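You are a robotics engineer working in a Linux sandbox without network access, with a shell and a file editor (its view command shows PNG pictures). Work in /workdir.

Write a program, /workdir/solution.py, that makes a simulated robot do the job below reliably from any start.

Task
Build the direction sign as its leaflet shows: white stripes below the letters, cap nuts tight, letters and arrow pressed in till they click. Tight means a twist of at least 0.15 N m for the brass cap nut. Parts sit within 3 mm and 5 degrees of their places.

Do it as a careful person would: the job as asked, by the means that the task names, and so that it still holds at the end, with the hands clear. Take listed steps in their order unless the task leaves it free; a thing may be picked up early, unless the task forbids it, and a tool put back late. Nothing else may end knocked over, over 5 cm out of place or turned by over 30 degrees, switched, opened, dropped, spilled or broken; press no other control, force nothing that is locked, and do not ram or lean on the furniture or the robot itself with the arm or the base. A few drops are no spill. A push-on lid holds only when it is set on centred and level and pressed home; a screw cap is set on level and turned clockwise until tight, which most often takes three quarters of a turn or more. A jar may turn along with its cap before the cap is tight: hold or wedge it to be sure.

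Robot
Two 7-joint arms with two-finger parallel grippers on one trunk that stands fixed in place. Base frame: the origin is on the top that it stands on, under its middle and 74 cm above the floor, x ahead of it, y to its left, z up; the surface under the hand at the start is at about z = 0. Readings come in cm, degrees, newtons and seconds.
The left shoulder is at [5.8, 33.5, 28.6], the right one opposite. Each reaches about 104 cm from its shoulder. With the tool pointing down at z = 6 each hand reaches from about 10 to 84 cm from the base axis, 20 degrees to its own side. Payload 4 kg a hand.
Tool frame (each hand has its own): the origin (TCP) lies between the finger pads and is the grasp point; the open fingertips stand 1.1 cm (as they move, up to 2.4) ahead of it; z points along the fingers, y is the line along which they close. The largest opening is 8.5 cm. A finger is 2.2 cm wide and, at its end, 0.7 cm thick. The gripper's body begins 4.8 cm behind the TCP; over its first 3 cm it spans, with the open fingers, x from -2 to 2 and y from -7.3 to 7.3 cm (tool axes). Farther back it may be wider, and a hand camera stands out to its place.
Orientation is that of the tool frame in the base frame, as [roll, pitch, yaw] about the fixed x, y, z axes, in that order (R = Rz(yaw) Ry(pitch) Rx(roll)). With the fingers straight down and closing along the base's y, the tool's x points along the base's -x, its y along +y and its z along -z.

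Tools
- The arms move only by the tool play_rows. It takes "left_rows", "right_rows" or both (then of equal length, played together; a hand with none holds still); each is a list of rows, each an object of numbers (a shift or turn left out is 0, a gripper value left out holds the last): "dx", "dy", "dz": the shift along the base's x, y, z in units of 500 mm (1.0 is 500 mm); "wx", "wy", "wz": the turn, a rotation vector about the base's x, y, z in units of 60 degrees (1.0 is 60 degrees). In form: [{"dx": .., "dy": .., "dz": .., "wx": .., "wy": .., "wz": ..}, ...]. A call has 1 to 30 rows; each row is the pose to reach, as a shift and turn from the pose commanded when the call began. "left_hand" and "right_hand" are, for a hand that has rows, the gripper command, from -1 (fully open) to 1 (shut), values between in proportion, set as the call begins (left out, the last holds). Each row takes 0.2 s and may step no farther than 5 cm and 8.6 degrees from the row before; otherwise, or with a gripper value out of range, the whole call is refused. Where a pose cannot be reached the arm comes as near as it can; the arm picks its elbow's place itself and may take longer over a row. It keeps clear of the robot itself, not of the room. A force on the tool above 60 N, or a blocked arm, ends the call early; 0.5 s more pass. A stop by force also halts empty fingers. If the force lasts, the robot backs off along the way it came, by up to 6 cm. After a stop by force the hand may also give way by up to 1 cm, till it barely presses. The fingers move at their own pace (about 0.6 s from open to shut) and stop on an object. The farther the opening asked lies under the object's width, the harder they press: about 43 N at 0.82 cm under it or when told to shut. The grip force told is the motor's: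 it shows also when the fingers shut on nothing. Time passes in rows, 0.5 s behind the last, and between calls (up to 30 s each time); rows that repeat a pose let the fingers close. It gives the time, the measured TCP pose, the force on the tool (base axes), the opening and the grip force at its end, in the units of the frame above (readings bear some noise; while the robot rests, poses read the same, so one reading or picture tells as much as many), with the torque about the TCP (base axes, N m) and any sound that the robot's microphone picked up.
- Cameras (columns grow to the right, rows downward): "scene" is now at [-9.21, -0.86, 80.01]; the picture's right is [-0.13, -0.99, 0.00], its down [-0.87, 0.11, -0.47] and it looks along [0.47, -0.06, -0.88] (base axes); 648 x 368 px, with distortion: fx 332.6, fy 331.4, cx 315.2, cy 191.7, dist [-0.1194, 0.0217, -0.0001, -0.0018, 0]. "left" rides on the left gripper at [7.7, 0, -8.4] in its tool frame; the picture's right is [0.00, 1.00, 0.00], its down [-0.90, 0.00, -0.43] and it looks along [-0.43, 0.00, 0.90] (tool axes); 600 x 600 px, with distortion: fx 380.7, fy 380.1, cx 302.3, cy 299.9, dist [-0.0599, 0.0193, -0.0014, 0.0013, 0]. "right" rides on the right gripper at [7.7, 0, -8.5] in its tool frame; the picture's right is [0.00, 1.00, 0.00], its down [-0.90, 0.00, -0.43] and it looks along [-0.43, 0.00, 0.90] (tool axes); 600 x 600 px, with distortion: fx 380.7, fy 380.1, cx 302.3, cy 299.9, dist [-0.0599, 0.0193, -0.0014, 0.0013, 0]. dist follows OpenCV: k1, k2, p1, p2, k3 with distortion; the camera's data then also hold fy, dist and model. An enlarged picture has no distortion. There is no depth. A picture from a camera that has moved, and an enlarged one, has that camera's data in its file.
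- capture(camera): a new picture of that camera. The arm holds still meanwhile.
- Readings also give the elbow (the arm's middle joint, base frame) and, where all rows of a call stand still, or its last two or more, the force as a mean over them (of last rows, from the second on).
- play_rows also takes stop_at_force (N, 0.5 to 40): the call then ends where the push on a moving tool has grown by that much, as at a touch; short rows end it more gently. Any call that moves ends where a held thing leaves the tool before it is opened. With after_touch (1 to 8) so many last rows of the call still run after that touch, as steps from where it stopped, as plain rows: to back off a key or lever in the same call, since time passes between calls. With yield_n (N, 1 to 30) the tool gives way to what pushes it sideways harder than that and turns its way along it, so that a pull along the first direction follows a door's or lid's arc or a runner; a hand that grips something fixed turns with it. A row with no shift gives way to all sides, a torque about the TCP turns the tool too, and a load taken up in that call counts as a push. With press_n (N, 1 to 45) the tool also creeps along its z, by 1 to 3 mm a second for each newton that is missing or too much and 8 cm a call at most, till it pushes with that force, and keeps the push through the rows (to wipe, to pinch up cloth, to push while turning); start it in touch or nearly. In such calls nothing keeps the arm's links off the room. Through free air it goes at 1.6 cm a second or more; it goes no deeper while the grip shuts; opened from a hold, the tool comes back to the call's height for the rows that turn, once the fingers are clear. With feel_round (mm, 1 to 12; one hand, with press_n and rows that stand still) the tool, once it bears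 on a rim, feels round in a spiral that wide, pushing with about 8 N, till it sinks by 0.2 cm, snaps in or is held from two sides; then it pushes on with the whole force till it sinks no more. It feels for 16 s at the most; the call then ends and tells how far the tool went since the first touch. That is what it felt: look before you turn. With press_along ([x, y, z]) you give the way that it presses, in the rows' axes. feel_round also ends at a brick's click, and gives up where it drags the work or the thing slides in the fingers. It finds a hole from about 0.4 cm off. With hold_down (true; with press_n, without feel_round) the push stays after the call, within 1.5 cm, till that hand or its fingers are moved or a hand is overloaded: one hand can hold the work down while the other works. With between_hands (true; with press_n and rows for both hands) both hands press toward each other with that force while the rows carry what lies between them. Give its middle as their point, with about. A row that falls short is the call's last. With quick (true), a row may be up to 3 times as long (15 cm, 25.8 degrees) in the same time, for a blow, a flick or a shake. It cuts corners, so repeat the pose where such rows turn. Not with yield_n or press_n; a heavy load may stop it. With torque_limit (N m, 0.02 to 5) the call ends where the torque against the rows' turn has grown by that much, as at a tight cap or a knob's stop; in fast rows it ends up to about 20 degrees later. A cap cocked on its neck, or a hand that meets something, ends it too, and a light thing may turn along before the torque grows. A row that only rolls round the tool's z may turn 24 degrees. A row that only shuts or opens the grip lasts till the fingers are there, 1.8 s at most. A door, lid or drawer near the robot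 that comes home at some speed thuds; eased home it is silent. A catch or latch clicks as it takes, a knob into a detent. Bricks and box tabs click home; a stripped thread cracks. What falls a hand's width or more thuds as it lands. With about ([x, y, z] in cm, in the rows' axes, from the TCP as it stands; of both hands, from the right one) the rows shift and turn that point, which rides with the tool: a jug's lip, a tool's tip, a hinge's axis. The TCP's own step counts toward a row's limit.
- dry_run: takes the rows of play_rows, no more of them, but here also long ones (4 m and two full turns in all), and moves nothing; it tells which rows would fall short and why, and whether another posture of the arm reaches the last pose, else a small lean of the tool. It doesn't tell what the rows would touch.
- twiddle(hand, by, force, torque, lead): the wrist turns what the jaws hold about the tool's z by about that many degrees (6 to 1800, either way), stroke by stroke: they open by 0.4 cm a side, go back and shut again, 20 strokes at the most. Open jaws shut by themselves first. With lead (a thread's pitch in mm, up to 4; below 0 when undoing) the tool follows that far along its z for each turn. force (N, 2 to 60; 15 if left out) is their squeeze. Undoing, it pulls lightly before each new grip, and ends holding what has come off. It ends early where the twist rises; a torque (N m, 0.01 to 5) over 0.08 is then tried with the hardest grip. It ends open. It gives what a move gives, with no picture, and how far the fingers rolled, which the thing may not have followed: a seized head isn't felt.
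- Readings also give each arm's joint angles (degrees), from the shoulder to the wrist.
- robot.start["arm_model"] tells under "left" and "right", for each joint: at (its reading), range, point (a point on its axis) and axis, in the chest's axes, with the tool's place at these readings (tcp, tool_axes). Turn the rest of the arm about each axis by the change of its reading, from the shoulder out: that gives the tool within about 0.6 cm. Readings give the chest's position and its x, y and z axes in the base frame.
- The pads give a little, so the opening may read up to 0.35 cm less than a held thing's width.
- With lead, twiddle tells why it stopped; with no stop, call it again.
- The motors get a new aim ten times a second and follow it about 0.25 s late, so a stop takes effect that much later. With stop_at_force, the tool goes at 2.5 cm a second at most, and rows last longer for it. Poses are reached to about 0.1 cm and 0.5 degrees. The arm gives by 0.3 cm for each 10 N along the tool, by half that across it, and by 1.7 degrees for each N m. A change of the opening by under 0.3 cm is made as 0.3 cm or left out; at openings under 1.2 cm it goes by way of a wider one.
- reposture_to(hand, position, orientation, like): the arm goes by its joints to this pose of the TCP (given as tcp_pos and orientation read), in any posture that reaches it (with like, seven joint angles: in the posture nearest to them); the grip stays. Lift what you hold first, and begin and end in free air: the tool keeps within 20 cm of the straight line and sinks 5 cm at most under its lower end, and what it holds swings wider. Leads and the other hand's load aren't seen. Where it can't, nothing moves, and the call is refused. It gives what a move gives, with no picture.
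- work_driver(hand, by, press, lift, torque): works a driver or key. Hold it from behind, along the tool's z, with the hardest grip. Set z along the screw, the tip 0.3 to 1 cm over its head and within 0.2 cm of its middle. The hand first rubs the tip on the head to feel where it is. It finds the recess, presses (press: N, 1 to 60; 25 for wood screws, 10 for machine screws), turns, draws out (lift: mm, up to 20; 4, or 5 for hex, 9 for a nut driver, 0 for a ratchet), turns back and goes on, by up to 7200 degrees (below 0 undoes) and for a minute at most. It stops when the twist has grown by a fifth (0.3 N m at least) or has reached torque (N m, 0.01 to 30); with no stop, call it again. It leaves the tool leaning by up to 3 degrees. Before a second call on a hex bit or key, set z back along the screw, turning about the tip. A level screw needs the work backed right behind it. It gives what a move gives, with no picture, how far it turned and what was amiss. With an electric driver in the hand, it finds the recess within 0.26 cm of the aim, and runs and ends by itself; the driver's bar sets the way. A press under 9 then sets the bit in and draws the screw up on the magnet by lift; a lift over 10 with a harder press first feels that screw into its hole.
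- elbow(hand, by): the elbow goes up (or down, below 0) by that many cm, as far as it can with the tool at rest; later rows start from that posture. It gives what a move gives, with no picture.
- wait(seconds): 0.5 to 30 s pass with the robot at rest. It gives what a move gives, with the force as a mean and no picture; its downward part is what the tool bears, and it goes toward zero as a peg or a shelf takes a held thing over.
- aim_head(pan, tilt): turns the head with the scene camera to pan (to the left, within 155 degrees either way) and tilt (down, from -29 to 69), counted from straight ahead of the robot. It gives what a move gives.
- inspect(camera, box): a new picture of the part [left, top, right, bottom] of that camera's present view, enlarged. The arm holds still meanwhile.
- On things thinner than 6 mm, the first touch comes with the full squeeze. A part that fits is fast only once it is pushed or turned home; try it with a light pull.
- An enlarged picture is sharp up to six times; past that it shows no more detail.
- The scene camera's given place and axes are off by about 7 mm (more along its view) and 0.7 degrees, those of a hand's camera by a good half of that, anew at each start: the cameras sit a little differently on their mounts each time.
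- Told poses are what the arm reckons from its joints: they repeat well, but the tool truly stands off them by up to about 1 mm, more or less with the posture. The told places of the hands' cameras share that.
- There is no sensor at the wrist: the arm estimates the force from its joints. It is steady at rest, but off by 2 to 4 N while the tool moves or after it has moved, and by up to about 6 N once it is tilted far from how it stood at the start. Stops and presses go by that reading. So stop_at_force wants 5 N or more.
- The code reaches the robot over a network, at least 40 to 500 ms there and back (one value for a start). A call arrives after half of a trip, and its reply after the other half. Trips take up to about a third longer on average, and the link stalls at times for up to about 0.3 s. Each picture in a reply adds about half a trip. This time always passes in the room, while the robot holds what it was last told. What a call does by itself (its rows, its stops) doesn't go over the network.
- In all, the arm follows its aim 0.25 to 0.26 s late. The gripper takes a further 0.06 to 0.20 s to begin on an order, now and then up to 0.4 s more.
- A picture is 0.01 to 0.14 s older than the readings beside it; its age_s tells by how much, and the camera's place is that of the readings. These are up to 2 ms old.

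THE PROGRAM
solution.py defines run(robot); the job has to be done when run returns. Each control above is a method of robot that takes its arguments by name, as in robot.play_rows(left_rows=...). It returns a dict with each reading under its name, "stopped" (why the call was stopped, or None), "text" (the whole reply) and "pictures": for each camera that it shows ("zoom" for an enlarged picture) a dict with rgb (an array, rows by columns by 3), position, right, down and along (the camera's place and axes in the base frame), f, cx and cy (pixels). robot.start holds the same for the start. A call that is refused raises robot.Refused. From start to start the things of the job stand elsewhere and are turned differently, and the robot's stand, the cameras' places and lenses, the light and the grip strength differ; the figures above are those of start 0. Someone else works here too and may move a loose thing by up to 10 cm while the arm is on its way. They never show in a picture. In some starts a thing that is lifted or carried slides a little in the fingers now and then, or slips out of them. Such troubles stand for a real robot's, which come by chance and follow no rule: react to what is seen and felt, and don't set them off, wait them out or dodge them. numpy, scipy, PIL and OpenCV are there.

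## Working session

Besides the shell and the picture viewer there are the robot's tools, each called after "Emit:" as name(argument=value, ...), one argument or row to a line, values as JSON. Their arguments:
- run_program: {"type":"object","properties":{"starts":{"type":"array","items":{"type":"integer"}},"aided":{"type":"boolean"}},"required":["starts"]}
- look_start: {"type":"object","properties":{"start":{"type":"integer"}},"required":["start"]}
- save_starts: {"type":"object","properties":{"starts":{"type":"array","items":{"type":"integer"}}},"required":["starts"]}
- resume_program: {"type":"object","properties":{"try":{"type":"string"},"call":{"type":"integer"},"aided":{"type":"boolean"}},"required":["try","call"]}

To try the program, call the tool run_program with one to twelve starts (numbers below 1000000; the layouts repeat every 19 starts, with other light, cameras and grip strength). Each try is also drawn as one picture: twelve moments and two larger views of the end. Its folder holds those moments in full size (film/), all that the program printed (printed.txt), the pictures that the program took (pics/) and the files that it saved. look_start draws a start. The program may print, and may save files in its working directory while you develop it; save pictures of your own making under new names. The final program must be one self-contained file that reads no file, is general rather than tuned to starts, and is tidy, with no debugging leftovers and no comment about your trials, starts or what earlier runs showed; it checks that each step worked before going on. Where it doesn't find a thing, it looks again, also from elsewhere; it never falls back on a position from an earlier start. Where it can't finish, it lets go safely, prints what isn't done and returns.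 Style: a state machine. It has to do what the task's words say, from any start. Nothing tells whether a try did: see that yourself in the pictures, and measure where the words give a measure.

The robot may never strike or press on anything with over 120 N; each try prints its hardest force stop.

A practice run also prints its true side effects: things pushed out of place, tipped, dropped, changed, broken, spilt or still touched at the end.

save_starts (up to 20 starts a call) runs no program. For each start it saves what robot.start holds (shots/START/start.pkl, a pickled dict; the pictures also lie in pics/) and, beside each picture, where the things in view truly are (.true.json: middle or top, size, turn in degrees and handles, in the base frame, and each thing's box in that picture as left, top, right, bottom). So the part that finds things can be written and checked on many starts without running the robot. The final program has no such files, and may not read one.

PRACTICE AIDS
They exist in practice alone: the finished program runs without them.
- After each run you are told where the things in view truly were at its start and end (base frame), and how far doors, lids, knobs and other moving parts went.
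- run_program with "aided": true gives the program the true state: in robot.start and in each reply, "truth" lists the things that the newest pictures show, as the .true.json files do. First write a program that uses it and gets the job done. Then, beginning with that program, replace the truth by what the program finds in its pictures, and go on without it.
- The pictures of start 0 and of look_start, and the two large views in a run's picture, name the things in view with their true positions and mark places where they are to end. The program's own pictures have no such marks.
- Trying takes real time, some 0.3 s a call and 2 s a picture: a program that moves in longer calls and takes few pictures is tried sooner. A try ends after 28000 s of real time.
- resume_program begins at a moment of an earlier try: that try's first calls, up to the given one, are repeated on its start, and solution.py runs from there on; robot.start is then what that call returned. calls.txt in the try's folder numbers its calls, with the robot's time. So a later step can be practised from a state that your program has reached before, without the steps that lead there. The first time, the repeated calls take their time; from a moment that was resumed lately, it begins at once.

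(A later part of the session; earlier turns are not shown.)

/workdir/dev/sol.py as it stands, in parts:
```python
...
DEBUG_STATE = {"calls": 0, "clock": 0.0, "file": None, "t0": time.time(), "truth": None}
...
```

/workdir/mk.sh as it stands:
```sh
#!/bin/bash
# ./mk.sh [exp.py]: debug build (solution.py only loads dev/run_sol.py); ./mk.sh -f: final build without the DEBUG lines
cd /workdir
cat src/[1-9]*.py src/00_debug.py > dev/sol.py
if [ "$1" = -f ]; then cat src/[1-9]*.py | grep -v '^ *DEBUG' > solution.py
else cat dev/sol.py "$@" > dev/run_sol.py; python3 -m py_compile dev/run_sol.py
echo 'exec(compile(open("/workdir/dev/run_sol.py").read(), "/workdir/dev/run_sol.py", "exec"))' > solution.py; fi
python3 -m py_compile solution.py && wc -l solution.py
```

View /workdir/view/a.png

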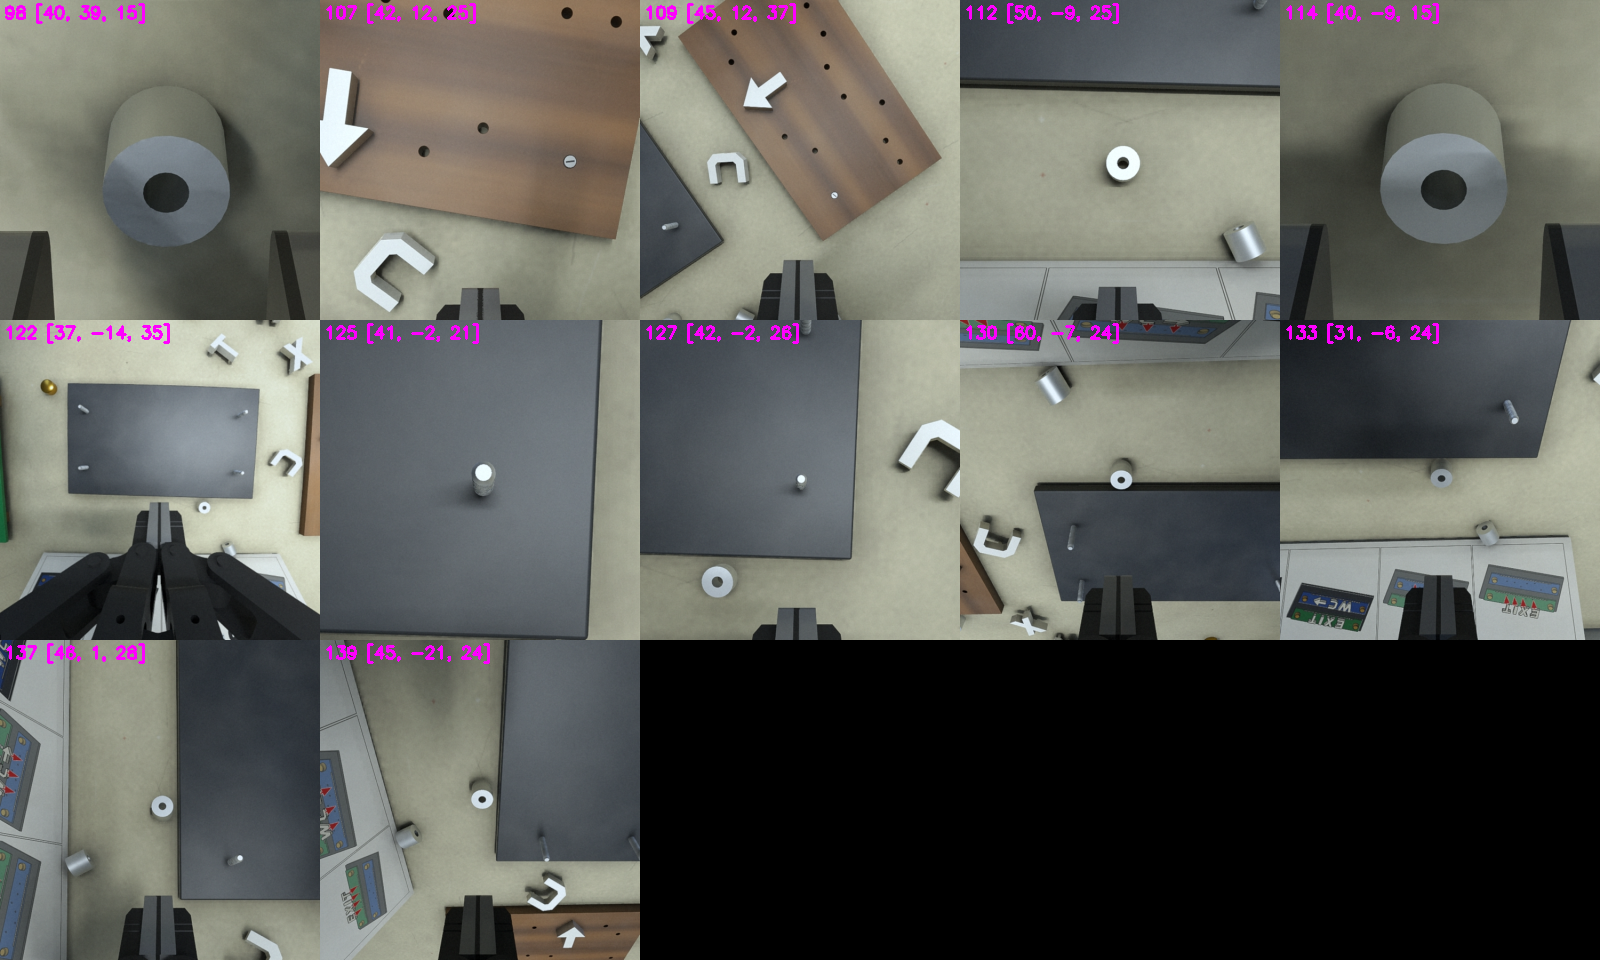

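```bash
cd /workdir && stat -c '%y %n' runs/030_start104/film.png runs/030_start104/pics/000_scene.png runs/030_start100/film.png; cat exp/drop2.py; cat src/60_finding.py; sed -n '/^class Room/,/^class [A-QS-Z]/p' src/*.py | head -80
```

```text
1970-01-01 00:00:00.000000000 +0000 runs/030_start104/film.png
1970-01-01 00:00:00.000000000 +0000 runs/030_start104/pics/000_scene.png
1970-01-01 00:00:00.000000000 +0000 runs/030_start100/film.png

# practice only: lets parts fall over the sign, to try the recovery
_aim, _dropped, _rng = Job.aim, {}, None
def aim(self):
    global _rng
    body, hand, kind = self.body, self.hand, self.part.kind
    if _rng is None: _rng = np.random.default_rng(int(abs(self.bench.plate.frame[0, 3]) * 1e4) + DROP_SEED)
    first = kind not in _dropped; _dropped[kind] = 1
    if first and _rng.uniform() < DROP_P.get(kind, DROP_P["letter"]):
        for _ in range(20):
            goal = self.tool_for(0)
            spot = apply(self.bench.plate.frame, (_rng.uniform(-12, 12), _rng.uniform(-8, 8), _rng.uniform(9, 14)))
            if kind in ROW_ACROSS: spot = goal[:3, 3] + (*_rng.uniform(-8, 8, 2), 9)
            target = pose(spot) @ spin(*_rng.uniform(-12, 12, 2) * (kind not in ROW_ACROSS), _rng.uniform(-40, 40)) @ pose((0, 0, 0), goal[:3, :3])
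            target = body.raised(hand, target)
            if body.reach(hand, [target], TRAVEL_FLOOR)[0] is not None:
                body.travel(hand, target); body.grip(hand, 8.4, 3)
                DEBUG("TESTDROP", kind, target[:3, 3].round(1))
                raise Trouble("test drop")
    return _aim(self)
Job.aim = aim
DROP_SEED, DROP_P = 1, {"letter": 0.4, "nut": 0.45, "barrel": 0.2, "green": 0.08, "blue": 0.08}

# ---------------------------------------------------------------- finding the large things

def likeness(kind, bluer, greener, brighter):
    """From 0 to 1, how much colours, taken relative to the table's, look like a kind of thing."""
    if kind == "green":
        return ramp(greener, 0.15, 0.4) * ramp(greener - bluer, -0.25, -0.05)
    if kind == "blue":
        return ramp(bluer, 0.5, 0.8) * ramp(bluer - greener, 0.25, 0.45)
    if kind == "board":
        return ramp(greener, -0.08, -0.18)
    if kind == "nut":
        return ramp(bluer, -0.4, -0.7) * ramp(greener - 0.3 * bluer, -0.1, -0.02)
    grey = ramp(bluer, 0.04, 0.12) * ramp(bluer, 0.65, 0.5) * ramp(greener, 0.35, 0.25)
    return grey * ramp(brighter, -0.1, -0.4) if kind == "plate" else grey


def best_patch(plan, evidence, length, width, yaws):
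    """The rectangle that stands out most from the rim round it, and by how much, up to 1."""
    signed = ((2 * evidence - 1) * plan.visible).astype(np.float32)
    half = math.ceil((math.hypot(length, width) / 2 + 2.5) * plan.scale)
    offsets = np.stack(np.meshgrid(*[np.arange(-half, half + 1) / plan.scale] * 2), axis=-1)
    best = (-1.0, None)
    for yaw in yaws:
        gaps = box_gap(offsets @ turn((0, 0, yaw))[:2, :2], (-length / 2, -width / 2), (length / 2, width / 2))
        inside = ramp(gaps * plan.scale, 0.5, -0.5)
        rim = (gaps < 1.5) - inside
        kernel = (inside / inside.sum() - rim / rim.sum()) / 2
        _, score, _, pixel = cv2.minMaxLoc(cv2.filter2D(signed, -1, kernel, borderType=cv2.BORDER_CONSTANT))
        if score > best[0]:
            best = (score, pose(plan.places(pixel) * (1, 1, 0)) @ spin(z=yaw))
    return best


def table_cells(plan, room, free=True):
    """Of the free cells, the ones that most likely show the bare table."""
    cells = free & plan.visible & (room.on_table(plan.cells) if room.table else box_gap(plan.cells, (0, -40, -9), (50, 40, 9)) < 0)
    if cells.sum() < 50:
        return cells
    bluer, greener, brighter = plan.colours
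    cells &= (greener > -0.2) & (greener < 0.15) & (brighter > np.percentile(brighter[cells], 80) - 0.7)
    counts, bins = np.histogram(bluer[cells], np.arange(-0.8, 0.3, 0.02))
    return cells & (np.abs(bluer - bins[np.convolve(counts, (1, 2, 3, 2, 1), "same").argmax()]) < 0.08)


def find_large(kind, picture, room, low, high, bearing=()):
    """The pose of the board, the plate or a slat that lies between two corners, or None.
    It may bear things of other kinds."""
    shape, slat = SHAPES[kind], kind in ROW_ACROSS
    plan = Plan(picture, low, high, REST_TOP * slat + shape.top, 2.5)
    table = table_cells(plan, room)
    if not table.any():
        return None
    colours = plan.unlike(table)
    glare = 0.55 * likeness("white", *colours) * ramp(colours[2], -0.7, -0.4)
    evidence = np.max([likeness(name, *colours) for name in (kind, *bearing)] + [glare] * (kind != "board"), axis=0)
    yaws = (0,) if kind == "board" else range(-180, 0, 3)
    score, frame = best_patch(plan, evidence, *(shape.high - shape.low)[:2], yaws)
    DEBUG("large", kind, round(score, 2))
    if score < 0.5:
        return None
    ways = [shift(z=REST_TOP * slat) @ frame @ spin(z=yaw) for yaw in (0, 180)[:1 + slat]]
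    found, share = max((fit(shape, way, [picture], LEVEL, (0.4, 0.3, 0.2, 0.1, 0.05)) for way in ways), key=lambda way: way[1])
    if slat and share < 0.6:        # it may have left its rests and lie at any height and slant
        for way, level in itertools.product(ways, (0, 1.5, 3, 4.5)):
            ray = way[:3, 3] - picture.eye
            other, better = fit(shape, pose(ray * (level - REST_TOP) / ray[2]) @ way, [picture], (3, 3, 1, 5, 5, 5),
                                (0.8, 0.6, 0.4, 0.3, 0.2, 0.1, 0.05))
            if better > share + 0.1:
                found, share = other, better - 0.1
    DEBUG("large fit", kind, found[:3, 3].round(1), round(heading(found)), round(angle_between(found[:3, 2], UP), 1), round(share, 2))
    return found


def find_leaflet(picture, room):
    """The frame in the middle of the leaflet's foot, or None."""
    low, high = room.table
    plan = Plan(picture, (15, low[1]), high, 0.0, 2.5)
    bluer, greener, brighter = plan.unlike(table_cells(plan, room))
    paper = ramp(bluer, 0.03, 0.09) * ramp(bluer, 0.45, 0.35) * ramp(brighter, -0.6, -0.35)
    signed = ((2 * paper - 1) * plan.visible).astype(np.float32)
    offsets = np.stack(np.meshgrid(*[np.arange(-62, 63) / plan.scale] * 2), axis=-1)
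    best = (0.4, None)
    for yaw in np.arange(-30, 30.1, 1.5):
        x, y = np.moveaxis(offsets @ turn((0, 0, yaw))[:2, :2], -1, 0)
        sheet = (x > 0) & (x < 2.5) & (np.abs(y) < LEAFLET_WIDTH / 2)
        rim = (x > -1.5) & (x < 2.5) & (np.abs(y) < LEAFLET_WIDTH / 2 + 2) & ~sheet
        kernel = (sheet / sheet.sum() - rim / rim.sum()) / 2
        _, score, _, pixel = cv2.minMaxLoc(cv2.filter2D(signed, -1, kernel, borderType=cv2.BORDER_CONSTANT))
        if score > best[0]:
            best = (score, pose(plan.places(pixel)) @ spin(z=yaw))
    DEBUG("leaflet", round(best[0], 2))
    return best[1]
class Room:
    """What the arms have to keep away from, as far as it has been seen."""

    def __init__(self):
        self.table = None       # lowest and highest x and y; walls stand at the far and the right edge
        self.leaflet = None     # frame in the middle of its foot, x pointing away from the reader

    def on_table(self, points, margin=0.0):
        low, high = self.table
        return ((points[..., :2] > low + margin) & (points[..., :2] < high - margin)).all(axis=-1)

    def gap(self, points):
        """Distance of points from the walls and the leaflet, less a margin."""
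        gaps = np.full(points.shape[:-1], 100.0)
        if self.table is not None:
            low, high = self.table
            gaps = np.minimum(high[0] - points[..., 0], points[..., 1] - low[1]) - 2.0
        if self.leaflet is not None:
            x, y, z = np.moveaxis(apply(inverse(self.leaflet), points), -1, 0)
            sine, cosine = unit(LEAFLET_TOP)
            front = np.maximum(z * sine - x * cosine, z - LEAFLET_TOP[1] - 1)
            beside = np.abs(y) - LEAFLET_WIDTH / 2
            outside = np.hypot(np.maximum(front, 0), np.maximum(beside, 0))
            gaps = np.minimum(gaps, outside + np.minimum(np.maximum(front, beside), 0) - 0.8)
        return gaps


# ---------------------------------------------------------------- moving

def sphere_gaps(centres, radii, others):
    spans = np.linalg.norm(centres[:, :, None] - others[..., None, :, :3], axis=-1)
    return (spans - radii[:, None] - others[..., None, :, 3]).min(axis=(1, 2))


def subdivide(start, poses, step=4.8):
    """Poses from start through the given ones, no farther apart than a row may be."""
    rows = []
    for target in poses:
        offset, twist = target[:3, 3] - start[:3, 3], turn_vector(target[:3, :3] @ start[:3, :3].T)
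        count = max(1, math.ceil(max(np.linalg.norm(offset) / step, np.linalg.norm(twist) / 8.3)))
        rows += [pose(start[:3, 3] + offset * k / count, turn(twist * k / count) @ start[:3, :3])
                 for k in range(1, count + 1)]
        start = target
    return rows


class Body:
```

```bash
cd /workdir && cat src/55_grasps.py
```

```text
# ---------------------------------------------------------------- choosing a grasp

FINGER_PLAY = 0.8           # the fingers open this much wider than the part
FINGER_MARGIN = 0.12        # and keep this far from other things
HOVER = 4.0                 # the hand comes in from this far
MOST_TILT = 51.0
FIRST_STROKE = 135          # a nut is turned by so much before it is let go for the first time
DETOUR = 3.0                # what it costs to put a part down on the way
SWEEP = 7.0                 # a part that cannot be taken where it lies is pushed so far
DEPTHS = np.arange(-2.5, 0.95, 0.05)
OFFSETS = np.arange(-2, 3) * 0.275
# Middle, width, direction and cost of the pinches; the dear ones hold a letter by its corners.
LETTER_PINCHES = {
    "E": [((0, 0), 4.2, 0, 0), ((0, 1.2), 3.0, 90, 1), ((0, -1.2), 3.0, 90, 1)],
    "X": [((0, 0), 4.2, 0, 0), ((0, 2.0), 3.4, 90, 3), ((0, -2.0), 3.4, 90, 3)],
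    "T": [((0, 0), 4.2, 0, 0), ((0, -0.5), 0.9, 90, 1), ((0, 1.65), 3.2, 90, 1.5)],
    "W": [((0, 0), 4.2, 0, 0), ((0, 2.0), 5.2, 90, 3)],
    "C": [((0.3, 0), 4.2, 0, 0), ((0, 1.25), 3.2, 90, 2), ((0, -1.25), 3.2, 90, 2)],
    "arrow": [((-1.2, 0), 1.2, 0, 0), ((0, 0), 5.2, 90, 2), ((0.3, 0), 3.8, 0, 3)]}


class Pinch:
    """Two opposite faces of a part that the fingers can hold, from the given angles round their normal."""

    def __init__(self, shape, origin, width, angles, rotation=np.eye(4), offsets=(0,), cost=0.0, margin=FINGER_MARGIN, curved=False):
        self.frame = shift(*origin) @ rotation @ spin(y=180)
        self.width, self.angles, self.offsets, self.cost, self.margin = width, angles, offsets, cost, margin
        self.curved = curved        # the pads have to reach past the widest line
        x, z = (values.ravel() for values in np.meshgrid(*[np.arange(-2.45, 2.5, 0.1)] * 2))
        self.faces = [np.c_[x, z][shape.gap(apply(self.frame, np.c_[x, np.full(len(x), side * (width / 2 - 0.08)), z])) < 0.01]
                      for side in (-1, 1)]
        points = apply(inverse(self.frame), shape.edges[:, :3])
        self.in_the_way = points[np.abs(points[:, 1]) > width / 2 + 0.15][:, ::2]
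        self.best = max(self.area(0, offset, self.own_depth(0, offset)) for offset in offsets)

    def under_pads(self, points, angle, offset, margin=0.0):
        """Of points in the plane of the faces, the ones in the pads' way, and how deep they lie."""
        cosine, sine = math.cos(math.radians(angle)), math.sin(math.radians(angle))
        points = points[np.abs(points @ (cosine, -sine) - offset) < FINGER_WIDTH / 2 + margin]
        return points, points @ (sine, cosine)

    def area(self, angle, offset, depth):
        """How much of the smaller face the pads cover; nothing, if they do not press against each other."""
        covered = [np.sort(points[depths < depth, 0]) for points, depths in (self.under_pads(face, angle, offset) for face in self.faces)]
        count = min(map(len, covered))
        opposite = count and max(x[len(x) // 7] for x in covered) <= min(x[-1 - len(x) // 7] for x in covered)
        return count if opposite and (not self.curved or covered[0][0] < -0.2 and covered[0][-1] > 0.2) else 0

    def own_depth(self, angle, offset):
        """How deep the fingertips may go before they would meet the part beside its faces."""
        return self.under_pads(self.in_the_way, angle, offset, 0.1)[1].min(initial=DEPTHS[-1] + 0.1) - 0.1

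    def depths(self, frame, angle, gap):
        """For each of the offsets, how far past the faces' middle the fingertips may go."""
        x = np.unique(np.add.outer(self.offsets, np.linspace(-0.5, 0.5, 9) * FINGER_WIDTH).round(3))
        outer = FINGER_PLAY / 2 + FINGER_THICKNESS + 0.25 * np.maximum(-DEPTHS, 0)
        y = np.array([-1, 1])[:, None, None] * (self.width / 2 + np.array([0, 0.5, 1])[:, None] * outer)
        points = np.stack(np.broadcast_arrays(x[:, None, None], y.reshape(6, -1), DEPTHS), axis=-1)
        blocked = (gap(apply(frame @ self.frame @ spin(y=angle), points)) < self.margin).any(axis=1)
        limits = np.where(blocked.any(axis=1), DEPTHS[blocked.argmax(axis=1)] - 0.05, DEPTHS[-1])
        return {offset: limits[np.abs(x - offset) < FINGER_WIDTH / 2 + 0.01].min(initial=self.own_depth(angle, offset)) for offset in self.offsets}


class Grasp:
    def __init__(self, pinch, angle, offset, depth, flipped):
        self.pinch, self.angle, self.offset, self.depth, self.flipped = pinch, angle, offset, depth, flipped
        self.width = pinch.width
        self.tool = (pinch.frame @ spin(y=angle) @ shift(x=offset, z=depth - finger_reach(pinch.width))
                     @ spin(z=180 * flipped))
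        self.quality = min(1.0, pinch.area(angle, offset, depth) / pinch.best)


def pinches_of(kind):
    shape = SHAPES[kind]
    slight, any_way = (0, 12, -12, 24, -24), (0, 15, -15, 30, -30, 45, -45, 90, -90, 135, -135, 180)
    steep = (62, -62) + any_way[5:]
    if kind == "barrel":
        return [Pinch(shape, (0, 0, 0.9), 1.88, any_way[:7] + (62, 90), offsets=OFFSETS, curved=True),
                Pinch(shape, (0, 0, 0.9), BARREL_HEIGHT, (0,), spin(x=90), OFFSETS, cost=1.0)]
    if kind == "nut":
        return [Pinch(shape, (0, 0, 0.6), NUT_WIDTH, any_way + (62, 118), offsets=OFFSETS, curved=True)]
    if kind == "I":
        return [Pinch(shape, (0, 0, 0.6), 4.2, any_way + (40, -40, 50, -50), offsets=np.arange(-4, 5) * 0.1375, margin=0.0),
                Pinch(shape, (0, 0, 0.6), 1.2, slight + steep, spin(z=90), cost=1.0),
                Pinch(shape, (0, 0, 0.6), 1.2, (0, 180), spin(y=90) @ spin(z=90), cost=1.0)]
    if kind in LETTERS:
        return [Pinch(shape, (*middle, 0.6), width, slight + steep, spin(z=yaw), 1.5 * OFFSETS, cost)
                for middle, width, yaw, cost in LETTER_PINCHES[kind]] + [
                Pinch(shape, (0, 0, 0.6), LETTER_THICKNESS, range(0, 360, 15), spin(x=90), np.arange(-6, 7) * 0.275, 1.0)]
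    return [Pinch(shape, (along, 0, 0.3), 5.8, slight, cost=abs(along) / 3, margin=0.0) for along in (0, 3, -3, 6, -6)]


PINCHES = {kind: pinches_of(kind) for kind in (*LETTERS, *ROW_ACROSS, *ROUND)}


class Transfer:
    """One hand takes a part from one pose to another; the poses are the ones that the grasp refers to."""

    def __init__(self, hand, grasp, start, goal, cost):
        self.hand, self.grasp, self.start, self.goal, self.cost = hand, grasp, start, goal, cost


class Planner:
    """Finds transfers for a part. What it works out for one pose is kept for the next search."""

    def __init__(self, body, bench, part, hidden):
        self.body, self.bench, self.part = body, bench, part
        self.hidden = hidden        # points of the table that no picture has shown
        self.known = {}

    def gap(self, points):
        return self.bench.gap(points, self.part)

    def remembered(self, key, work_out):
            self.known[key] = work_out()

    def hand_fits(self, hand, tool, opening, roll):
        """The arm's posture at a tool pose and its cost, if the hand is clear of the things there
        and can roll on by so much."""
        if self.body.arms[hand].span(tool) is None:
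            return None, math.inf
        spheres = hand_spheres(opening)
        gaps = self.gap(apply(tool, spheres[:, :3])) - spheres[:, 3]
        if gaps.min() < 0.2:
            return None, math.inf
        poses = [tool @ shift(z=-HOVER), shift(z=HOVER + 2) @ tool] + [tool @ spin(z=angle) for angle in range(0, roll + 1, 27)]
        posture, cost = self.body.reach(hand, poses, opening=opening)
        return posture, cost + max(0.0, 1.5 - gaps.min())

    def options(self, frames, pinch, angle):
        """The poses in which a pinch can be had from an angle, with the tool's tilt and the depths."""
        found = []
        for frame in frames:
            tilt = angle_between((frame @ pinch.frame @ spin(y=angle))[:3, 2], -UP)
            if tilt < MOST_TILT:
                key = (frame.round(3).tobytes(), id(pinch), angle)
                found.append((frame, tilt, self.remembered(key, lambda: pinch.depths(frame, angle, self.gap)), key))
        return found

    def transfer(self, starts, goals, straight=False, leeway=0.0, limit=math.inf, least=0.25):
        """The best transfer between any of the poses that costs less than the limit. The fingers may
        go so much leeway deeper than there is room for at the goal."""
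        best = None
        ways = [(pinch.cost + abs(angle) / 60, pinch, angle) for pinch in PINCHES[self.part.kind]
                for angle in pinch.angles if not (straight and angle)]
        for base, pinch, angle in sorted(ways, key=lambda way: way[0]):
            if base >= limit:
                break
            picks = self.options(starts, pinch, angle)
            places = self.options(goals, pinch, angle) if any(pinch.area(angle, *depth) >= least * pinch.best for pick in picks for depth in pick[2].items()) else []
            pairs = []
            for pick in picks:
                for place in places:
                    depths = [(offset, round(min(pick[2][offset], place[2][offset] + leeway), 2)) for offset in pinch.offsets]
                    grasps = [self.remembered((id(pinch), angle, *depth), lambda: [Grasp(pinch, angle, *depth, flipped) for flipped in (0, 1)])
                              for depth in depths if not (straight and depth[0])]
                    both = max(grasps, key=lambda pair: pair[0].quality - 0.1 * abs(pair[0].offset))
                    if both[0].quality >= least:
                        cost = base + 6 * (1 - both[0].quality) ** 2 + (pick[1] + place[1]) / 40
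                        pairs += [(cost, grasp, pick, place) for grasp in both]
            for cost, grasp, pick, place in sorted(pairs, key=lambda pair: pair[0]):
                if cost >= limit:
                    break
                for hand in HANDS:
                    ends = []
                    for (frame, _, _, key), roll in ((pick, 0), (place, FIRST_STROKE * straight)):
                        ends.append(self.remembered((hand, grasp.flipped, key), lambda: self.hand_fits(
                            hand, frame @ grasp.tool, grasp.width + FINGER_PLAY, roll)))
                        if ends[-1][0] is None:
                            break
                    else:
                        total = cost + ends[0][1] + ends[1][1] + np.abs(ends[0][0] - ends[1][0]).max() / 300
                        if total < limit:
                            best, limit = Transfer(hand, grasp, pick[0], place[0], total), total
        return best

    def resting_poses(self, spot, rests):
        """For each way to put the part down at a spot, the poses that a grasp may refer to."""
        for rest in rests:
            for yaw in range(0, 360, 30) if self.part.kind not in ROUND or abs(rest[2, 2]) < 0.5 else (0,):
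                frame = pose(spot) @ spin(z=yaw) @ rest
                if self.gap(apply(shift(z=0.3) @ frame, self.part.shape.edges[:, :3])).min() > 0.25:
                    yield equivalents(self.part.kind, frame)

    def free_spots(self):
        """Places on the table with room round them, the ones that both hands reach best first."""
        x, y = (values.ravel() for values in np.meshgrid(np.arange(14, 58, 2.0), np.arange(-50, 51, 2.0)))
        spots = np.c_[x, y, np.zeros(len(x))]
        ring = np.pad(circle(1, corners=12), ((0, 0), (0, 1)))
        radius = min(self.part.shape.radius, 3.2) + 1.8
        round_about = spots[:, None] + np.concatenate([ring * radius, ring * radius / 2, [(0, 0, 0)]]) + (0, 0, 0.7)
        free = (self.gap(round_about).min(axis=1) > 0.69) & (self.body.room.gap(spots + (0, 0, 12)) > 6) & (self.body.room.gap(spots) > radius)
        free &= self.body.room.on_table(spots, 8)
        free &= (np.linalg.norm(spots[:, None, :2] - self.hidden[:, :2], axis=2) > 3).all(axis=1)
        awkward = sum(np.abs(np.linalg.norm(spots[:, :2] - arm.shoulder[:2], axis=1) - 45) ** 2 for arm in self.body.arms.values())
        chosen = []
        for spot in spots[free][np.argsort(awkward[free])]:
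            if all(np.linalg.norm(spot - other) > 7 for other in chosen):
                chosen.append(spot)
        return chosen[:14]

    def by_way_of_table(self, starts, goals, straight, leeway, limit):
        """The first of two transfers that get the part to its goal by way of a spot on the table."""
        best, rest = None, resting(self.part.shape, (1, 0, 0) if self.part.kind == "I" else -UP)
        for spot in self.free_spots():
            for between in self.resting_poses(spot, [rest]):
                second = self.transfer(between, goals, straight, leeway, limit)
                first = second and self.transfer(starts, between, limit=limit - second.cost, least=0.15)
                if first:
                    best, limit = first, first.cost + second.cost
                    best.cost = limit
            if best:
                break
        return best

    def turn_up(self, starts):
        """A transfer to the table that brings a part that has fallen over nearer to upright: to a stable pose,
        else to one from which it topples the right way."""
        usual, leaning, rare = LYING[self.part.kind]
        shape, sides = self.part.shape, circle(1, corners=8)
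        sloping = [resting(shape, (*side, -0.55)) for side in sides if toppled(shape, np.r_[side, -0.55])[2] < -0.8]
        upended = [resting(shape, (*side, -0.09)) for side in sides[::2]]
        ways = (usual[:1] + rare, 45, 0), (leaning, 45, 0.5), (sloping, -10, 1), (upended, 45, 2)
        if self.part.kind == "nut":
            ways = (usual, 0, 0), ([resting(shape, (1, 0, -1.3))], 0, 0.5), (rare[:1], 15, 3)
        tilt, spots, best, limit = angle_between(starts[0][:3, 2], UP), self.free_spots()[:3], None, math.inf
        for rests, least, doubt in ways:
            rests = [rest for rest in rests if least < tilt - angle_between(rest[:3, 2], UP) < 100]
            found = self.to_table(starts, rests, spots, limit - doubt)
            if found:
                best, limit = found, found.cost + doubt
        return best

    def aside(self, starts):
        """A transfer that takes the part, as it lies, to where there is more room."""
        spots = [spot for spot in self.free_spots() if np.linalg.norm(spot - self.part.middle) > 5][:3]
        return self.to_table(starts, [resting(self.part.shape, -starts[0][2, :3])], spots)

    def to_table(self, starts, rests, spots, limit=math.inf):
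        """The best transfer to the first of some spots on the table that there is one to."""
        transfers = (self.transfer(starts, sum(self.resting_poses(spot, rests), []), limit=limit, least=0.15) for spot in spots)
        return next(filter(None, transfers), None)

    def firm_gap(self, points):
        """Distance of points from the things that would not give way to the part."""
        firm = copy.copy(self.bench)
        firm.loose = [other for other in firm.loose if other.kind in ROW_ACROSS]
        return firm.gap(points, self.part)

    def way_out(self):
        """The shortest step aside after which nothing hangs over the part, or None."""
        points = apply(self.part.frame, self.part.shape.edges[:, :3])
        ways = np.pad(circle(1, corners=8), ((0, 0), (0, 1))) @ spin(z=-heading(self.bench.plate.frame))[:3, :3]
        room = min(0, self.firm_gap(points).min()) - 0.12
        for step in [np.zeros(3)] + [length * way for length in (0.4, 0.8, 1.2, 1.8, 2.5) for way in ways]:
            path = np.array([step / 2] + [step + height * UP for height in np.arange(0, 3.1, 0.3)]) + 0.1 * UP
            if self.firm_gap(points + path[:, None]).min() > room:
                return step
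        return None

    def sweep(self):
        """A hand and the poses through which its shut fingers push the part toward the open table.
        A letter that stands on edge is pushed over onto its pins, a barrel or nut so that it does not roll.
        A slat is dragged by its top."""
        part, spots = self.part, np.array(self.free_spots() or [(35, 0, 0)])
        points = apply(part.frame, part.shape.edges[:, :3])
        slat, standing = part.kind in ROW_ACROSS, on_edge(part.kind, part.frame)
        level = part.middle[2] + 0.1 if slat else points[:, 2].min() + (0.6 * np.ptp(points[:, 2]) if standing else 0.4)
        finger = np.concatenate([prism.edges[:, :3] for prism in SHAPES["finger"].prisms[:2]])
        tips = np.concatenate([finger, finger * (1, -1, 1)]) + (0, 0, finger_reach(0))
        spheres, options = hand_spheres(0), []
        room = min(0.1, self.firm_gap(points + 0.3 * UP).min() - 0.1)
        for way in np.pad(circle(1, corners=16), ((0, 0), (0, 1))) @ spin(z=-heading((part if slat else self.bench.plate).frame))[:3, :3]:
            swept = points + 0.3 * UP + np.linspace(1, SWEEP, 7)[:, None, None] * way
            if self.firm_gap(swept).min() > room and self.body.room.on_table(swept, 2).all():
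                facing = way @ part.frame[:3, 2]
                left = (np.linalg.norm(spots - part.middle - SWEEP * way, axis=1).min() + 200 * (self.gap(swept).min() < 0.1)
                        + 60 * standing * facing - 8 * (part.kind in ROUND) * abs(facing))
                options += [(left + 2 * lean.any() + (yaw % 180 == 0), way, lean, math.degrees(math.atan2(way[1], way[0])) + yaw)
                            for lean in np.r_[[(0, 0)], circle(22, corners=8)] for yaw in range(0, 360, 90)]
        for gap, (_, way, lean, yaw) in itertools.product((self.gap, self.firm_gap), sorted(options, key=lambda option: option[0])):
            tool = spin(*lean) @ pointing_down((0, 0, 0), yaw)
            tool = pose(part.middle * (1, 1, 0) - tool[:3, 2] * (1, 1, 0) * finger_reach(0)) @ tool
            tool = shift(z=level - apply(tool, tips)[:, 2].min()) @ tool
            backs = np.arange(0, part.shape.radius + 4, 0.2)
            gaps = part.shape.gap(apply(inverse(part.frame), apply(tool, tips) - backs[:, None, None] * way)).min(axis=1)
            back = 0 if slat else backs[gaps < 0.4].max(initial=0) + 0.2
            path = [pose(way * (along - back)) @ tool for along in np.linspace(0, SWEEP + 0.6, 6)]
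            path = [path[0] @ shift(z=-HOVER)] + path
            if self.gap(apply(path[1], tips)).min() > 0.15 and all(
                    gap(apply(step, tips)).min() > 0.15 and (self.gap(apply(step, spheres[:, :3])) - spheres[:, 3]).min() > 0.2 for step in path):
                cost, hand = min((self.body.reach(hand, path, opening=0)[1], hand) for hand in HANDS)
                if cost < math.inf:
                    return hand, path
        raise Trouble(f"the {part.kind} can be neither taken nor pushed from where it lies")

    def plan(self, goals, straight=False, leeway=0.0):
        """The next transfer, or None if the part cannot be taken as it lies, and whether it ends at one of the goals.
        With no goals, the part is only to be put out of the way."""
        kind = self.part.kind
        starts = equivalents(kind, self.part.frame)
        if self.way_out() is None:
            return None, False
        if not goals:
            return self.aside(starts), False
        if kind in KIT and kind not in ("barrel", "I") and self.part.frame[2, 2] < 0.5:
            return self.turn_up(starts) or self.aside(starts), False
        goals = [frame for goal in goals for frame in equivalents(kind, goal)]
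        direct = self.transfer(starts, goals, straight, leeway)
        if direct is None and self.transfer(starts, starts, least=0.2) is None:
            return None, False
        if direct is None or direct.cost > DETOUR + 3:
            detour = self.by_way_of_table(starts, goals, straight, leeway, direct.cost - DETOUR if direct else math.inf)
            if detour:
                return detour, False
        return (direct, True) if direct else (self.aside(starts), False)
```

```bash
cd /workdir && cat > exp/stop.py <<'E'

DEBUG_STOP = lambda job, state: DEBUG_STATE["calls"] > 225
E
./mk.sh exp/stop.py
```

```text
1 solution.py
```

Emit:
run_program(
  starts=[104],
  aided=true,
)

```text
start 104: the program ran to its end; ended at 497 s after 229 calls; force stops 0; side effects: way slat green is still touched; picture: runs/031_start104/film.png
truly, at the start (base frame, cm): dark sign backplate middle [34.2, -13.6, 2.2], turned -92.0 degrees; green sign slat middle [37.2, -43.0, 1.9], turned 0.0 degrees; blue sign slat middle [37.2, -52.0, 1.9], turned 0.0 degrees; standoff barrel middle [47.9, -9.1, 0.9], turned -25.0 degrees; standoff barrel middle [6.0, 14.5, 0.9], turned -158.0 degrees; standoff barrel middle [36.5, 32.1, 0.9], turned 18.0 degrees; standoff barrel middle [20.2, 18.9, 0.9], turned 29.0 degrees; brass cap nut middle [25.3, -32.2, 0.7], turned 14.0 degrees; brass cap nut middle [12.0, -20.8, 0.7], turned 144.0 degrees; brass cap nut middle [43.4, -57.1, 0.7], turned 176.0 degrees; brass cap nut middle [12.9, -9.2, 0.7], turned 135.0 degrees; white letter e middle [24.7, 29.8, 0.9], turned 65.0 degrees; white letter x middle [20.6, 7.7, 1.0], turned -64.0 degrees; white letter i middle [56.1, 30.1, 0.6], turned 82.0 degrees;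 white letter t middle [19.9, -3.7, 0.8], turned 140.0 degrees; white letter w middle [13.0, 3.6, 0.9], turned 83.0 degrees
truly, at the end (base frame, cm): dark sign backplate middle [34.2, -13.6, 2.2], turned -92.0 degrees; green sign slat middle [38.7, -13.8, 3.3], turned -92.0 degrees; blue sign slat middle [37.2, -52.0, 1.9], turned 0.0 degrees; standoff barrel middle [29.4, -25.7, 2.1], turned -54.0 degrees; standoff barrel middle [30.1, -1.3, 2.1], turned -159.0 degrees; brass cap nut middle [25.3, -32.2, 0.7], turned 14.0 degrees; brass cap nut middle [12.0, -20.8, 0.7], turned 144.0 degrees; brass cap nut middle [12.9, -9.2, 0.7], turned 135.0 degrees; white letter e middle [24.7, 29.8, 0.9], turned 65.0 degrees; white letter x middle [20.6, 7.7, 1.0], turned -64.0 degrees; white letter i middle [56.1, 30.1, 0.6], turned 82.0 degrees; white letter t middle [19.9, -3.7, 0.8], turned 140.0 degrees; white letter w middle [13.0, 3.6, 0.9], turned 83.0 degrees; white letter c middle [37.4, 7.2, 0.9], turned -31.0 degrees; white pinned arrow middle [33.5, 15.0, 1.6], turned -90.0 degrees; direction sign leaflet middle [63.3, -13.6, 13.3], turned -90.0 degrees
end at call 229 clock 496.6 cpu 85 MB 360
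```

```bash
cd /workdir; cp final_030.py solution.py; cat dev/L; grep -v '^  ' runs/031_start104/log.txt | grep -E '==|seen|TROUBLE|rouble|studied' | cut -c1-220 | sed -n 1,70p
```

```text
#!/bin/bash
# L run from to [pattern]
awk -v a=$2 -v b=$3 '{ if (match($0,/^\[[0-9]+/)) c=substr($0,2,RLENGTH-1)+0; else if ($0 ~ /^  +\[/) next; if (c>=a && c<=b) print }' /workdir/runs/$1/log.txt | grep -E "${4:-.}" | sed 's/  */ /g' | cut -c1-${W:-170}
[0 0s] == set_up  left cpu 1
[89 196s] seen scene ('C', [37.3, 7.1, 1.3], 0.66) ('I', [56.3, 30.0, 0.6], 0.49) ('barrel', [47.9, -9.2, 0.9], 0.67)
[89 196s] seen scene ('W', [12.6, 3.7, 1.3], 0.65) ('E', [24.6, 30.2, 1.3], 0.85) ('X', [20.3, 7.8, 1.4], 0.61) ('arrow', [33.3, 15.1, 2.0], 0.68) ('T', [19.5, -3.7, 1.2], 0.83) ('barrel', [19.9, 19.1, 0.9], 0.68) ('barr
[89 196s] seen scene ('barrel', [5.6, 14.7, 0.9], 0.74)
[89 196s] seen scene
[89 196s] seen scene ('nut', [25.0, -32.5, 0.6], 0.85) ('nut', [11.6, -21.0, 0.6], 0.73) ('nut', [12.6, -9.3, 0.6], 0.78)
[89 196s] seen scene
[89 196s] seen scene ('nut', [43.2, -57.7, 0.6], 0.66)
[89 196s] seen scene
[89 196s] seen scene
[89 196s] == make_room  left cpu 37
[89 196s] == choose  left cpu 39
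[89 196s] == look barrel right cpu 41
[92 239s] seen right ('barrel', [36.6, 32.1, 0.9], 0.91)
[92 239s] == take barrel right cpu 45
[99 254s] == aim barrel right cpu 46
[107 262s] == insert barrel right cpu 48
[109 269s] == release barrel right cpu 48
[111 272s] == check barrel right cpu 48
[112 272s] == choose barrel right cpu 48
[112 272s] == look barrel left cpu 50
[117 285s] seen left ('barrel', [47.9, -9.1, 0.9], 0.84)
[117 285s] == take barrel left cpu 53
[124 298s] == aim barrel left cpu 54
[132 307s] == insert barrel left cpu 56
[134 313s] == release barrel left cpu 56
[136 316s] == check barrel left cpu 56
[137 316s] == choose barrel left cpu 56
[137 316s] == look barrel right cpu 57
[142 328s] seen right ('barrel', [20.3, 18.9, 0.9], 0.91)
[142 328s] == take barrel right cpu 58
[144 332s] TROUBLE the barrel is not where it was [20.3 18.9  6.5] 2.65
[144 332s] == recover barrel right cpu 60
[145 335s] == choose barrel right cpu 60
[145 335s] == look barrel right cpu 60
[148 348s] seen right ('barrel', [6.1, 14.5, 0.9], 0.88)
[148 348s] == take barrel right cpu 65
[154 362s] == aim barrel right cpu 67
[162 369s] == insert barrel right cpu 68
[168 381s] == release barrel right cpu 68
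[170 384s] == check barrel right cpu 68
[171 384s] == choose barrel right cpu 69
[171 384s] == look barrel right cpu 69
[174 395s] seen right ('barrel', [18.5, 26.0, 0.9], 0.8)
[180 404s] studied barrel [18.5 26.   1.7] [18.52 25.98  0.93] -92 180 0.72 [109, 108, 108, 106, 106, 104]
[180 404s] == take barrel right cpu 78
[188 426s] == aim barrel right cpu 80
[196 436s] == insert barrel right cpu 80
[199 444s] == release barrel right cpu 81
[201 446s] == check barrel right cpu 81
[202 446s] == choose barrel right cpu 81
[202 446s] == look green right cpu 81
[206 452s] == take green right cpu 82
[213 463s] == aim green right cpu 82
[225 485s] == insert green right cpu 85
[229 497s] == release green right cpu 85
```

```bash
cd /workdir; cmp solution.py final_030.py && echo "solution = final_030"; cat src/25_pictures.py; cat dev/t.py; C=5 S=320 dev/P 030_start104 141-152 239-260
```

```text
solution = final_030

# ---------------------------------------------------------------- pictures

class Camera:
    """A camera, with the errors that the program finds in its told place and in the joints that carry it."""

    def __init__(self, name, start):
        self.name = name
        self.correction, self.offsets = np.eye(4), np.zeros(7)
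        self.first = Picture(self, start["pictures"][name])
        self.mount = inverse(tool_pose(start, name)) @ self.first.told if name in HANDS else None

    def arm_error(self, levers):
        """What takes a told pose to the true one."""
        return np.eye(4) + (self.offsets @ levers.reshape(7, 16)).reshape(4, 4)

    def on(self, tool):
        """The frame of a hand camera at a tool pose."""
        return tool @ self.mount @ self.correction

    def box_round(self, tool, point, radius):
        local = apply(inverse(self.on(tool)), point)
        centre = self.first.pixels(local[None])[0]
        size = np.array(self.first.rgb.shape[1::-1])
        half = np.clip(radius * self.first.focal[0] / max(local[2], 1) * np.linalg.norm(local) / max(local[2], 1), 50, size.min() / 2)
        centre = np.clip(centre, half, size - half)
        return (*(centre - half), *(centre + half))


class Picture:
    def __init__(self, camera, data):
        self.camera = camera
        self.rgb = np.ascontiguousarray(data["rgb"])
        axes = np.array([data["right"], data["down"], data["along"]], float).T
        self.told = pose(data["position"], Rotation.from_matrix(axes).as_matrix())
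        self.focal = np.array([data["f"], data.get("fy", data["f"])])
        self.centre = np.array([data["cx"], data["cy"]]) - 0.5       # counted from the first pixel's middle
        self.distortion = np.array(data.get("dist", np.zeros(5)), float)
        self.levers = np.zeros((7, 4, 4))   # of the arm that carries the camera
        self.smoothed = {}
        self.cover = []                     # shapes and poses of what stands in the view
        self.spheres = np.zeros((0, 4))     # and the robot's arms and mast

    @property
    def frame(self):
        return self.camera.arm_error(self.levers) @ self.told @ self.camera.correction

    @property
    def eye(self):
        return self.frame[:3, 3]

    def pixels(self, local):
        """Pixels of points in the camera's frame; those behind it or far aside land off the picture."""
        depth = np.maximum(local[..., 2], 1e-3)
        x, y = np.clip(local[..., 0] / depth, -1.5, 1.5), np.clip(local[..., 1] / depth, -1.5, 1.5)
        if self.distortion.any():
            k1, k2, p1, p2, k3 = self.distortion
            r2 = x * x + y * y
            gain = 1 + r2 * (k1 + r2 * (k2 + r2 * k3))
            x, y = x * gain + 2 * p1 * x * y + p2 * (r2 + 2 * x * x), y * gain + p1 * (r2 + 2 * y * y) + 2 * p2 * x * y
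        return np.stack([x, y], axis=-1) * self.focal + self.centre

    def project(self, points):
        return self.pixels(apply(inverse(self.frame), points))

    def inside(self, pixels, margin=2):
        return ((pixels > margin) & (pixels < np.array(self.rgb.shape[1::-1]) - 1 - margin)).all(axis=-1)

    def shows(self, points, cover=(), grow=0.08):
        """Which of the points lie in the picture with nothing in front of them."""
        eye = self.eye
        shown = self.inside(self.project(points), 4)
        centres = self.spheres[:, :3] - eye
        rays = points[shown] - eye
        along = np.clip(unit(rays) @ centres.T, 0, np.linalg.norm(rays, axis=1)[:, None])
        aside = np.sum(centres ** 2, axis=1) - 2 * along * (unit(rays) @ centres.T) + along ** 2
        shown[shown] = (aside > (self.spheres[:, 3] + grow) ** 2).all(axis=1)
        for shape, frame in (*cover, *self.cover):
            back = inverse(frame)
            shown[shown] = ~shape.hides(apply(back, points[shown]), apply(back, eye), grow)
        return shown

    def scale(self, point):
        """Pixels to the centimetre at a point."""
        return self.focal[0] / max(apply(inverse(self.frame), point)[2], 1.0)

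    def sample(self, pixels, blur=0.0):
        """Colours at a two-dimensional array of pixels."""
        blur = round(blur * 2) / 2
        if blur not in self.smoothed:
            image = self.rgb.astype(np.float32)
            self.smoothed[blur] = cv2.GaussianBlur(image, (0, 0), blur) if blur else image
        pixels = pixels.astype(np.float32)
        return cv2.remap(self.smoothed[blur], pixels[..., 0], pixels[..., 1], cv2.INTER_LINEAR,
                         borderMode=cv2.BORDER_REPLICATE)


class Plan:
    """A part of a picture redrawn as seen from straight above, on a level plane."""

    def __init__(self, picture, low, high, height, scale):
        self.picture, self.low, self.scale, self.height = picture, np.array(low, float), scale, height
        self.columns, self.rows = np.ceil((np.array(high) - self.low) * scale).astype(int)
        self.coarse = self.places(np.stack(np.meshgrid(np.arange(-3, self.columns + 6, 3), np.arange(-3, self.rows + 6, 3)), axis=-1))
        self.cells = self.places(np.moveaxis(np.indices((self.rows, self.columns))[::-1], 0, -1))
        self.visible = self.clear_of((), 0.4)
        blur = 0.4 * picture.scale(self.coarse.mean(axis=(0, 1))) / scale
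        colours = picture.sample(self.refined(picture.project(self.coarse)), np.clip(blur, 1, 4))
        logs, self.clipped = np.log(colours + 8), ramp(colours[..., 2], 240, 250)
        self.colours = np.stack([logs[..., 2] - logs[..., 0], logs[..., 1] - logs[..., 0], logs.mean(axis=-1)])

    def refined(self, coarse):
        rows, columns = (np.indices((self.rows, self.columns), np.float32) + 3) / 3
        return cv2.remap(coarse.astype(np.float32), columns, rows, cv2.INTER_LINEAR)

    def clear_of(self, cover, grow):
        return self.refined(self.picture.shows(self.coarse.reshape(-1, 3), cover, grow).reshape(self.coarse.shape[:2])) > 0.6

    def places(self, pixels):
        xy = np.asarray(pixels) / self.scale + self.low
        return np.concatenate([xy, np.full((*xy.shape[:-1], 1), self.height)], axis=-1)

    def pixels(self, points):
        """Where points of any height show on the plan."""
        eye = self.picture.eye
        rays = points - eye
        return (eye[:2] + rays[..., :2] * ((self.height - eye[2]) / rays[..., 2:]) - self.low) * self.scale

    def unlike(self, table):
        """How much bluer, greener and brighter than the cells that show the table each cell is.
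        White is a little bluer than the table, also where the picture is too bright to show that."""
        bluer, greener, brighter = self.colours - np.median(self.colours[:, table], axis=1)[:, None, None]
        return np.stack([bluer + self.clipped * ramp(brighter, 0.05, 0.12) * np.maximum(0.15 - bluer, 0), greener, brighter])
from sol import *
from mont import mont
import pickle,time,json
np.set_printoptions(precision=3,suppress=True,linewidth=170)
def draw(pic,items,cover=()):
    im=pic.rgb.copy()
    for sh,T in items:
        e=Edges(pic,sh,T,0.03,cover); s=e.match(T)[2]
        for (u,v),w in zip(e.pixels,s): cv2.circle(im,(int(u*16),int(v*16)),24,(0,200,0) if w>.5 else (255,0,0),-1,cv2.LINE_AA,4)
    return im
def cams(start,cal=True):
    C={n:Camera(n,start) for n in ('scene','left','right')}
    if cal:
        C['right'].correction=twisted(np.eye(4),np.array([-0.087,-0.009,0.735,-0.636,-0.145,-0.537])); C['left'].correction=twisted(np.eye(4),np.array([0.036,0.083,0.194,-0.177,0.09,0.239]))
    return C
def fmt(T): return f"{T[:3,3]} yaw {heading(T):.1f} tilt {angle_between(T[:3,2],UP):.1f}"
def rect(pic,T,x0,x1,y0,y1,scale=120,grid=0.5,z=0,outl=()):
    "picture resampled on plane z of frame T; x right, y up"
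    xs=np.arange(x0,x1,1/scale); ys=np.arange(y1,y0,-1/scale)
    P=np.stack([*np.meshgrid(xs,ys),np.full((len(ys),len(xs)),z)],-1)
    im=pic.sample(pic.project(apply(T,P))).clip(0,255).astype(np.uint8).copy()
    ov=im.copy()
    for g in np.arange(math.ceil(x0/grid)*grid,x1,grid):
        u=int(round((g-x0)*scale)); cv2.line(ov,(u,0),(u,len(ys)),(255,0,255) if abs(g-round(g))<1e-6 else (0,200,255),1)
        if abs(g-round(g))<1e-6: cv2.putText(im,f"{g:g}",(u+2,12),0,.45,(255,0,0),1);cv2.putText(ov,f"{g:g}",(u+2,12),0,.45,(255,0,0),1)
    for g in np.arange(math.ceil(y0/grid)*grid,y1,grid):
        v=int(round((y1-g)*scale)); cv2.line(ov,(0,v),(len(xs),v),(255,0,255) if abs(g-round(g))<1e-6 else (0,200,255),1)
        if abs(g-round(g))<1e-6: cv2.putText(im,f"{g:g}",(2,v-2),0,.45,(255,0,0),1);cv2.putText(ov,f"{g:g}",(2,v-2),0,.45,(255,0,0),1)
    im=cv2.addWeighted(im,.7,ov,.3,0)
    for o in outl:
        cv2.polylines(im,[np.round(np.c_[(o[:,0]-x0)*scale,(y1-o[:,1])*scale]*16).astype(np.int32)],True,(255,0,0),1,cv2.LINE_AA,4)
    return im
def save(im,out='../view/a.png'): cv2.imwrite(out,im[:,:,::-1])
class FakeRobot:
    Refused=Exception
    def __init__(s,start): s.start=start
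def lines(pic,items,k=1):
    im=cv2.resize(pic.rgb,None,fx=k,fy=k,interpolation=cv2.INTER_CUBIC) if k!=1 else pic.rgb.copy()
    for sh,T in items:
        l,_=sh.edges_seen_from(apply(inverse(T),pic.eye))
        for u,v in (pic.project(apply(T,l))+.5)*k-.5:
            if abs(u)<1e4 and abs(v)<1e4: cv2.circle(im,(int(u*16),int(v*16)),12,(255,0,0),-1,cv2.LINE_AA,4)
    return im
def footprint(picture,room):
    g=np.stack([*np.meshgrid(*[np.arange(l,h,1.5) for l,h in zip(*room.table)])],-1).reshape(-1,2); g=np.c_[g,np.ones(len(g))]
    g=g[picture.inside(picture.project(g))]
    return (g[:,:2].min(0)-1.5,g[:,:2].max(0)+1.5) if len(g)>10 else None
370 370 [141, 142, 143, 144, 145, 146, 147, 148, 149, 150, 151, 152, 239, 242, 246, 249, 252, 257, 260]
```

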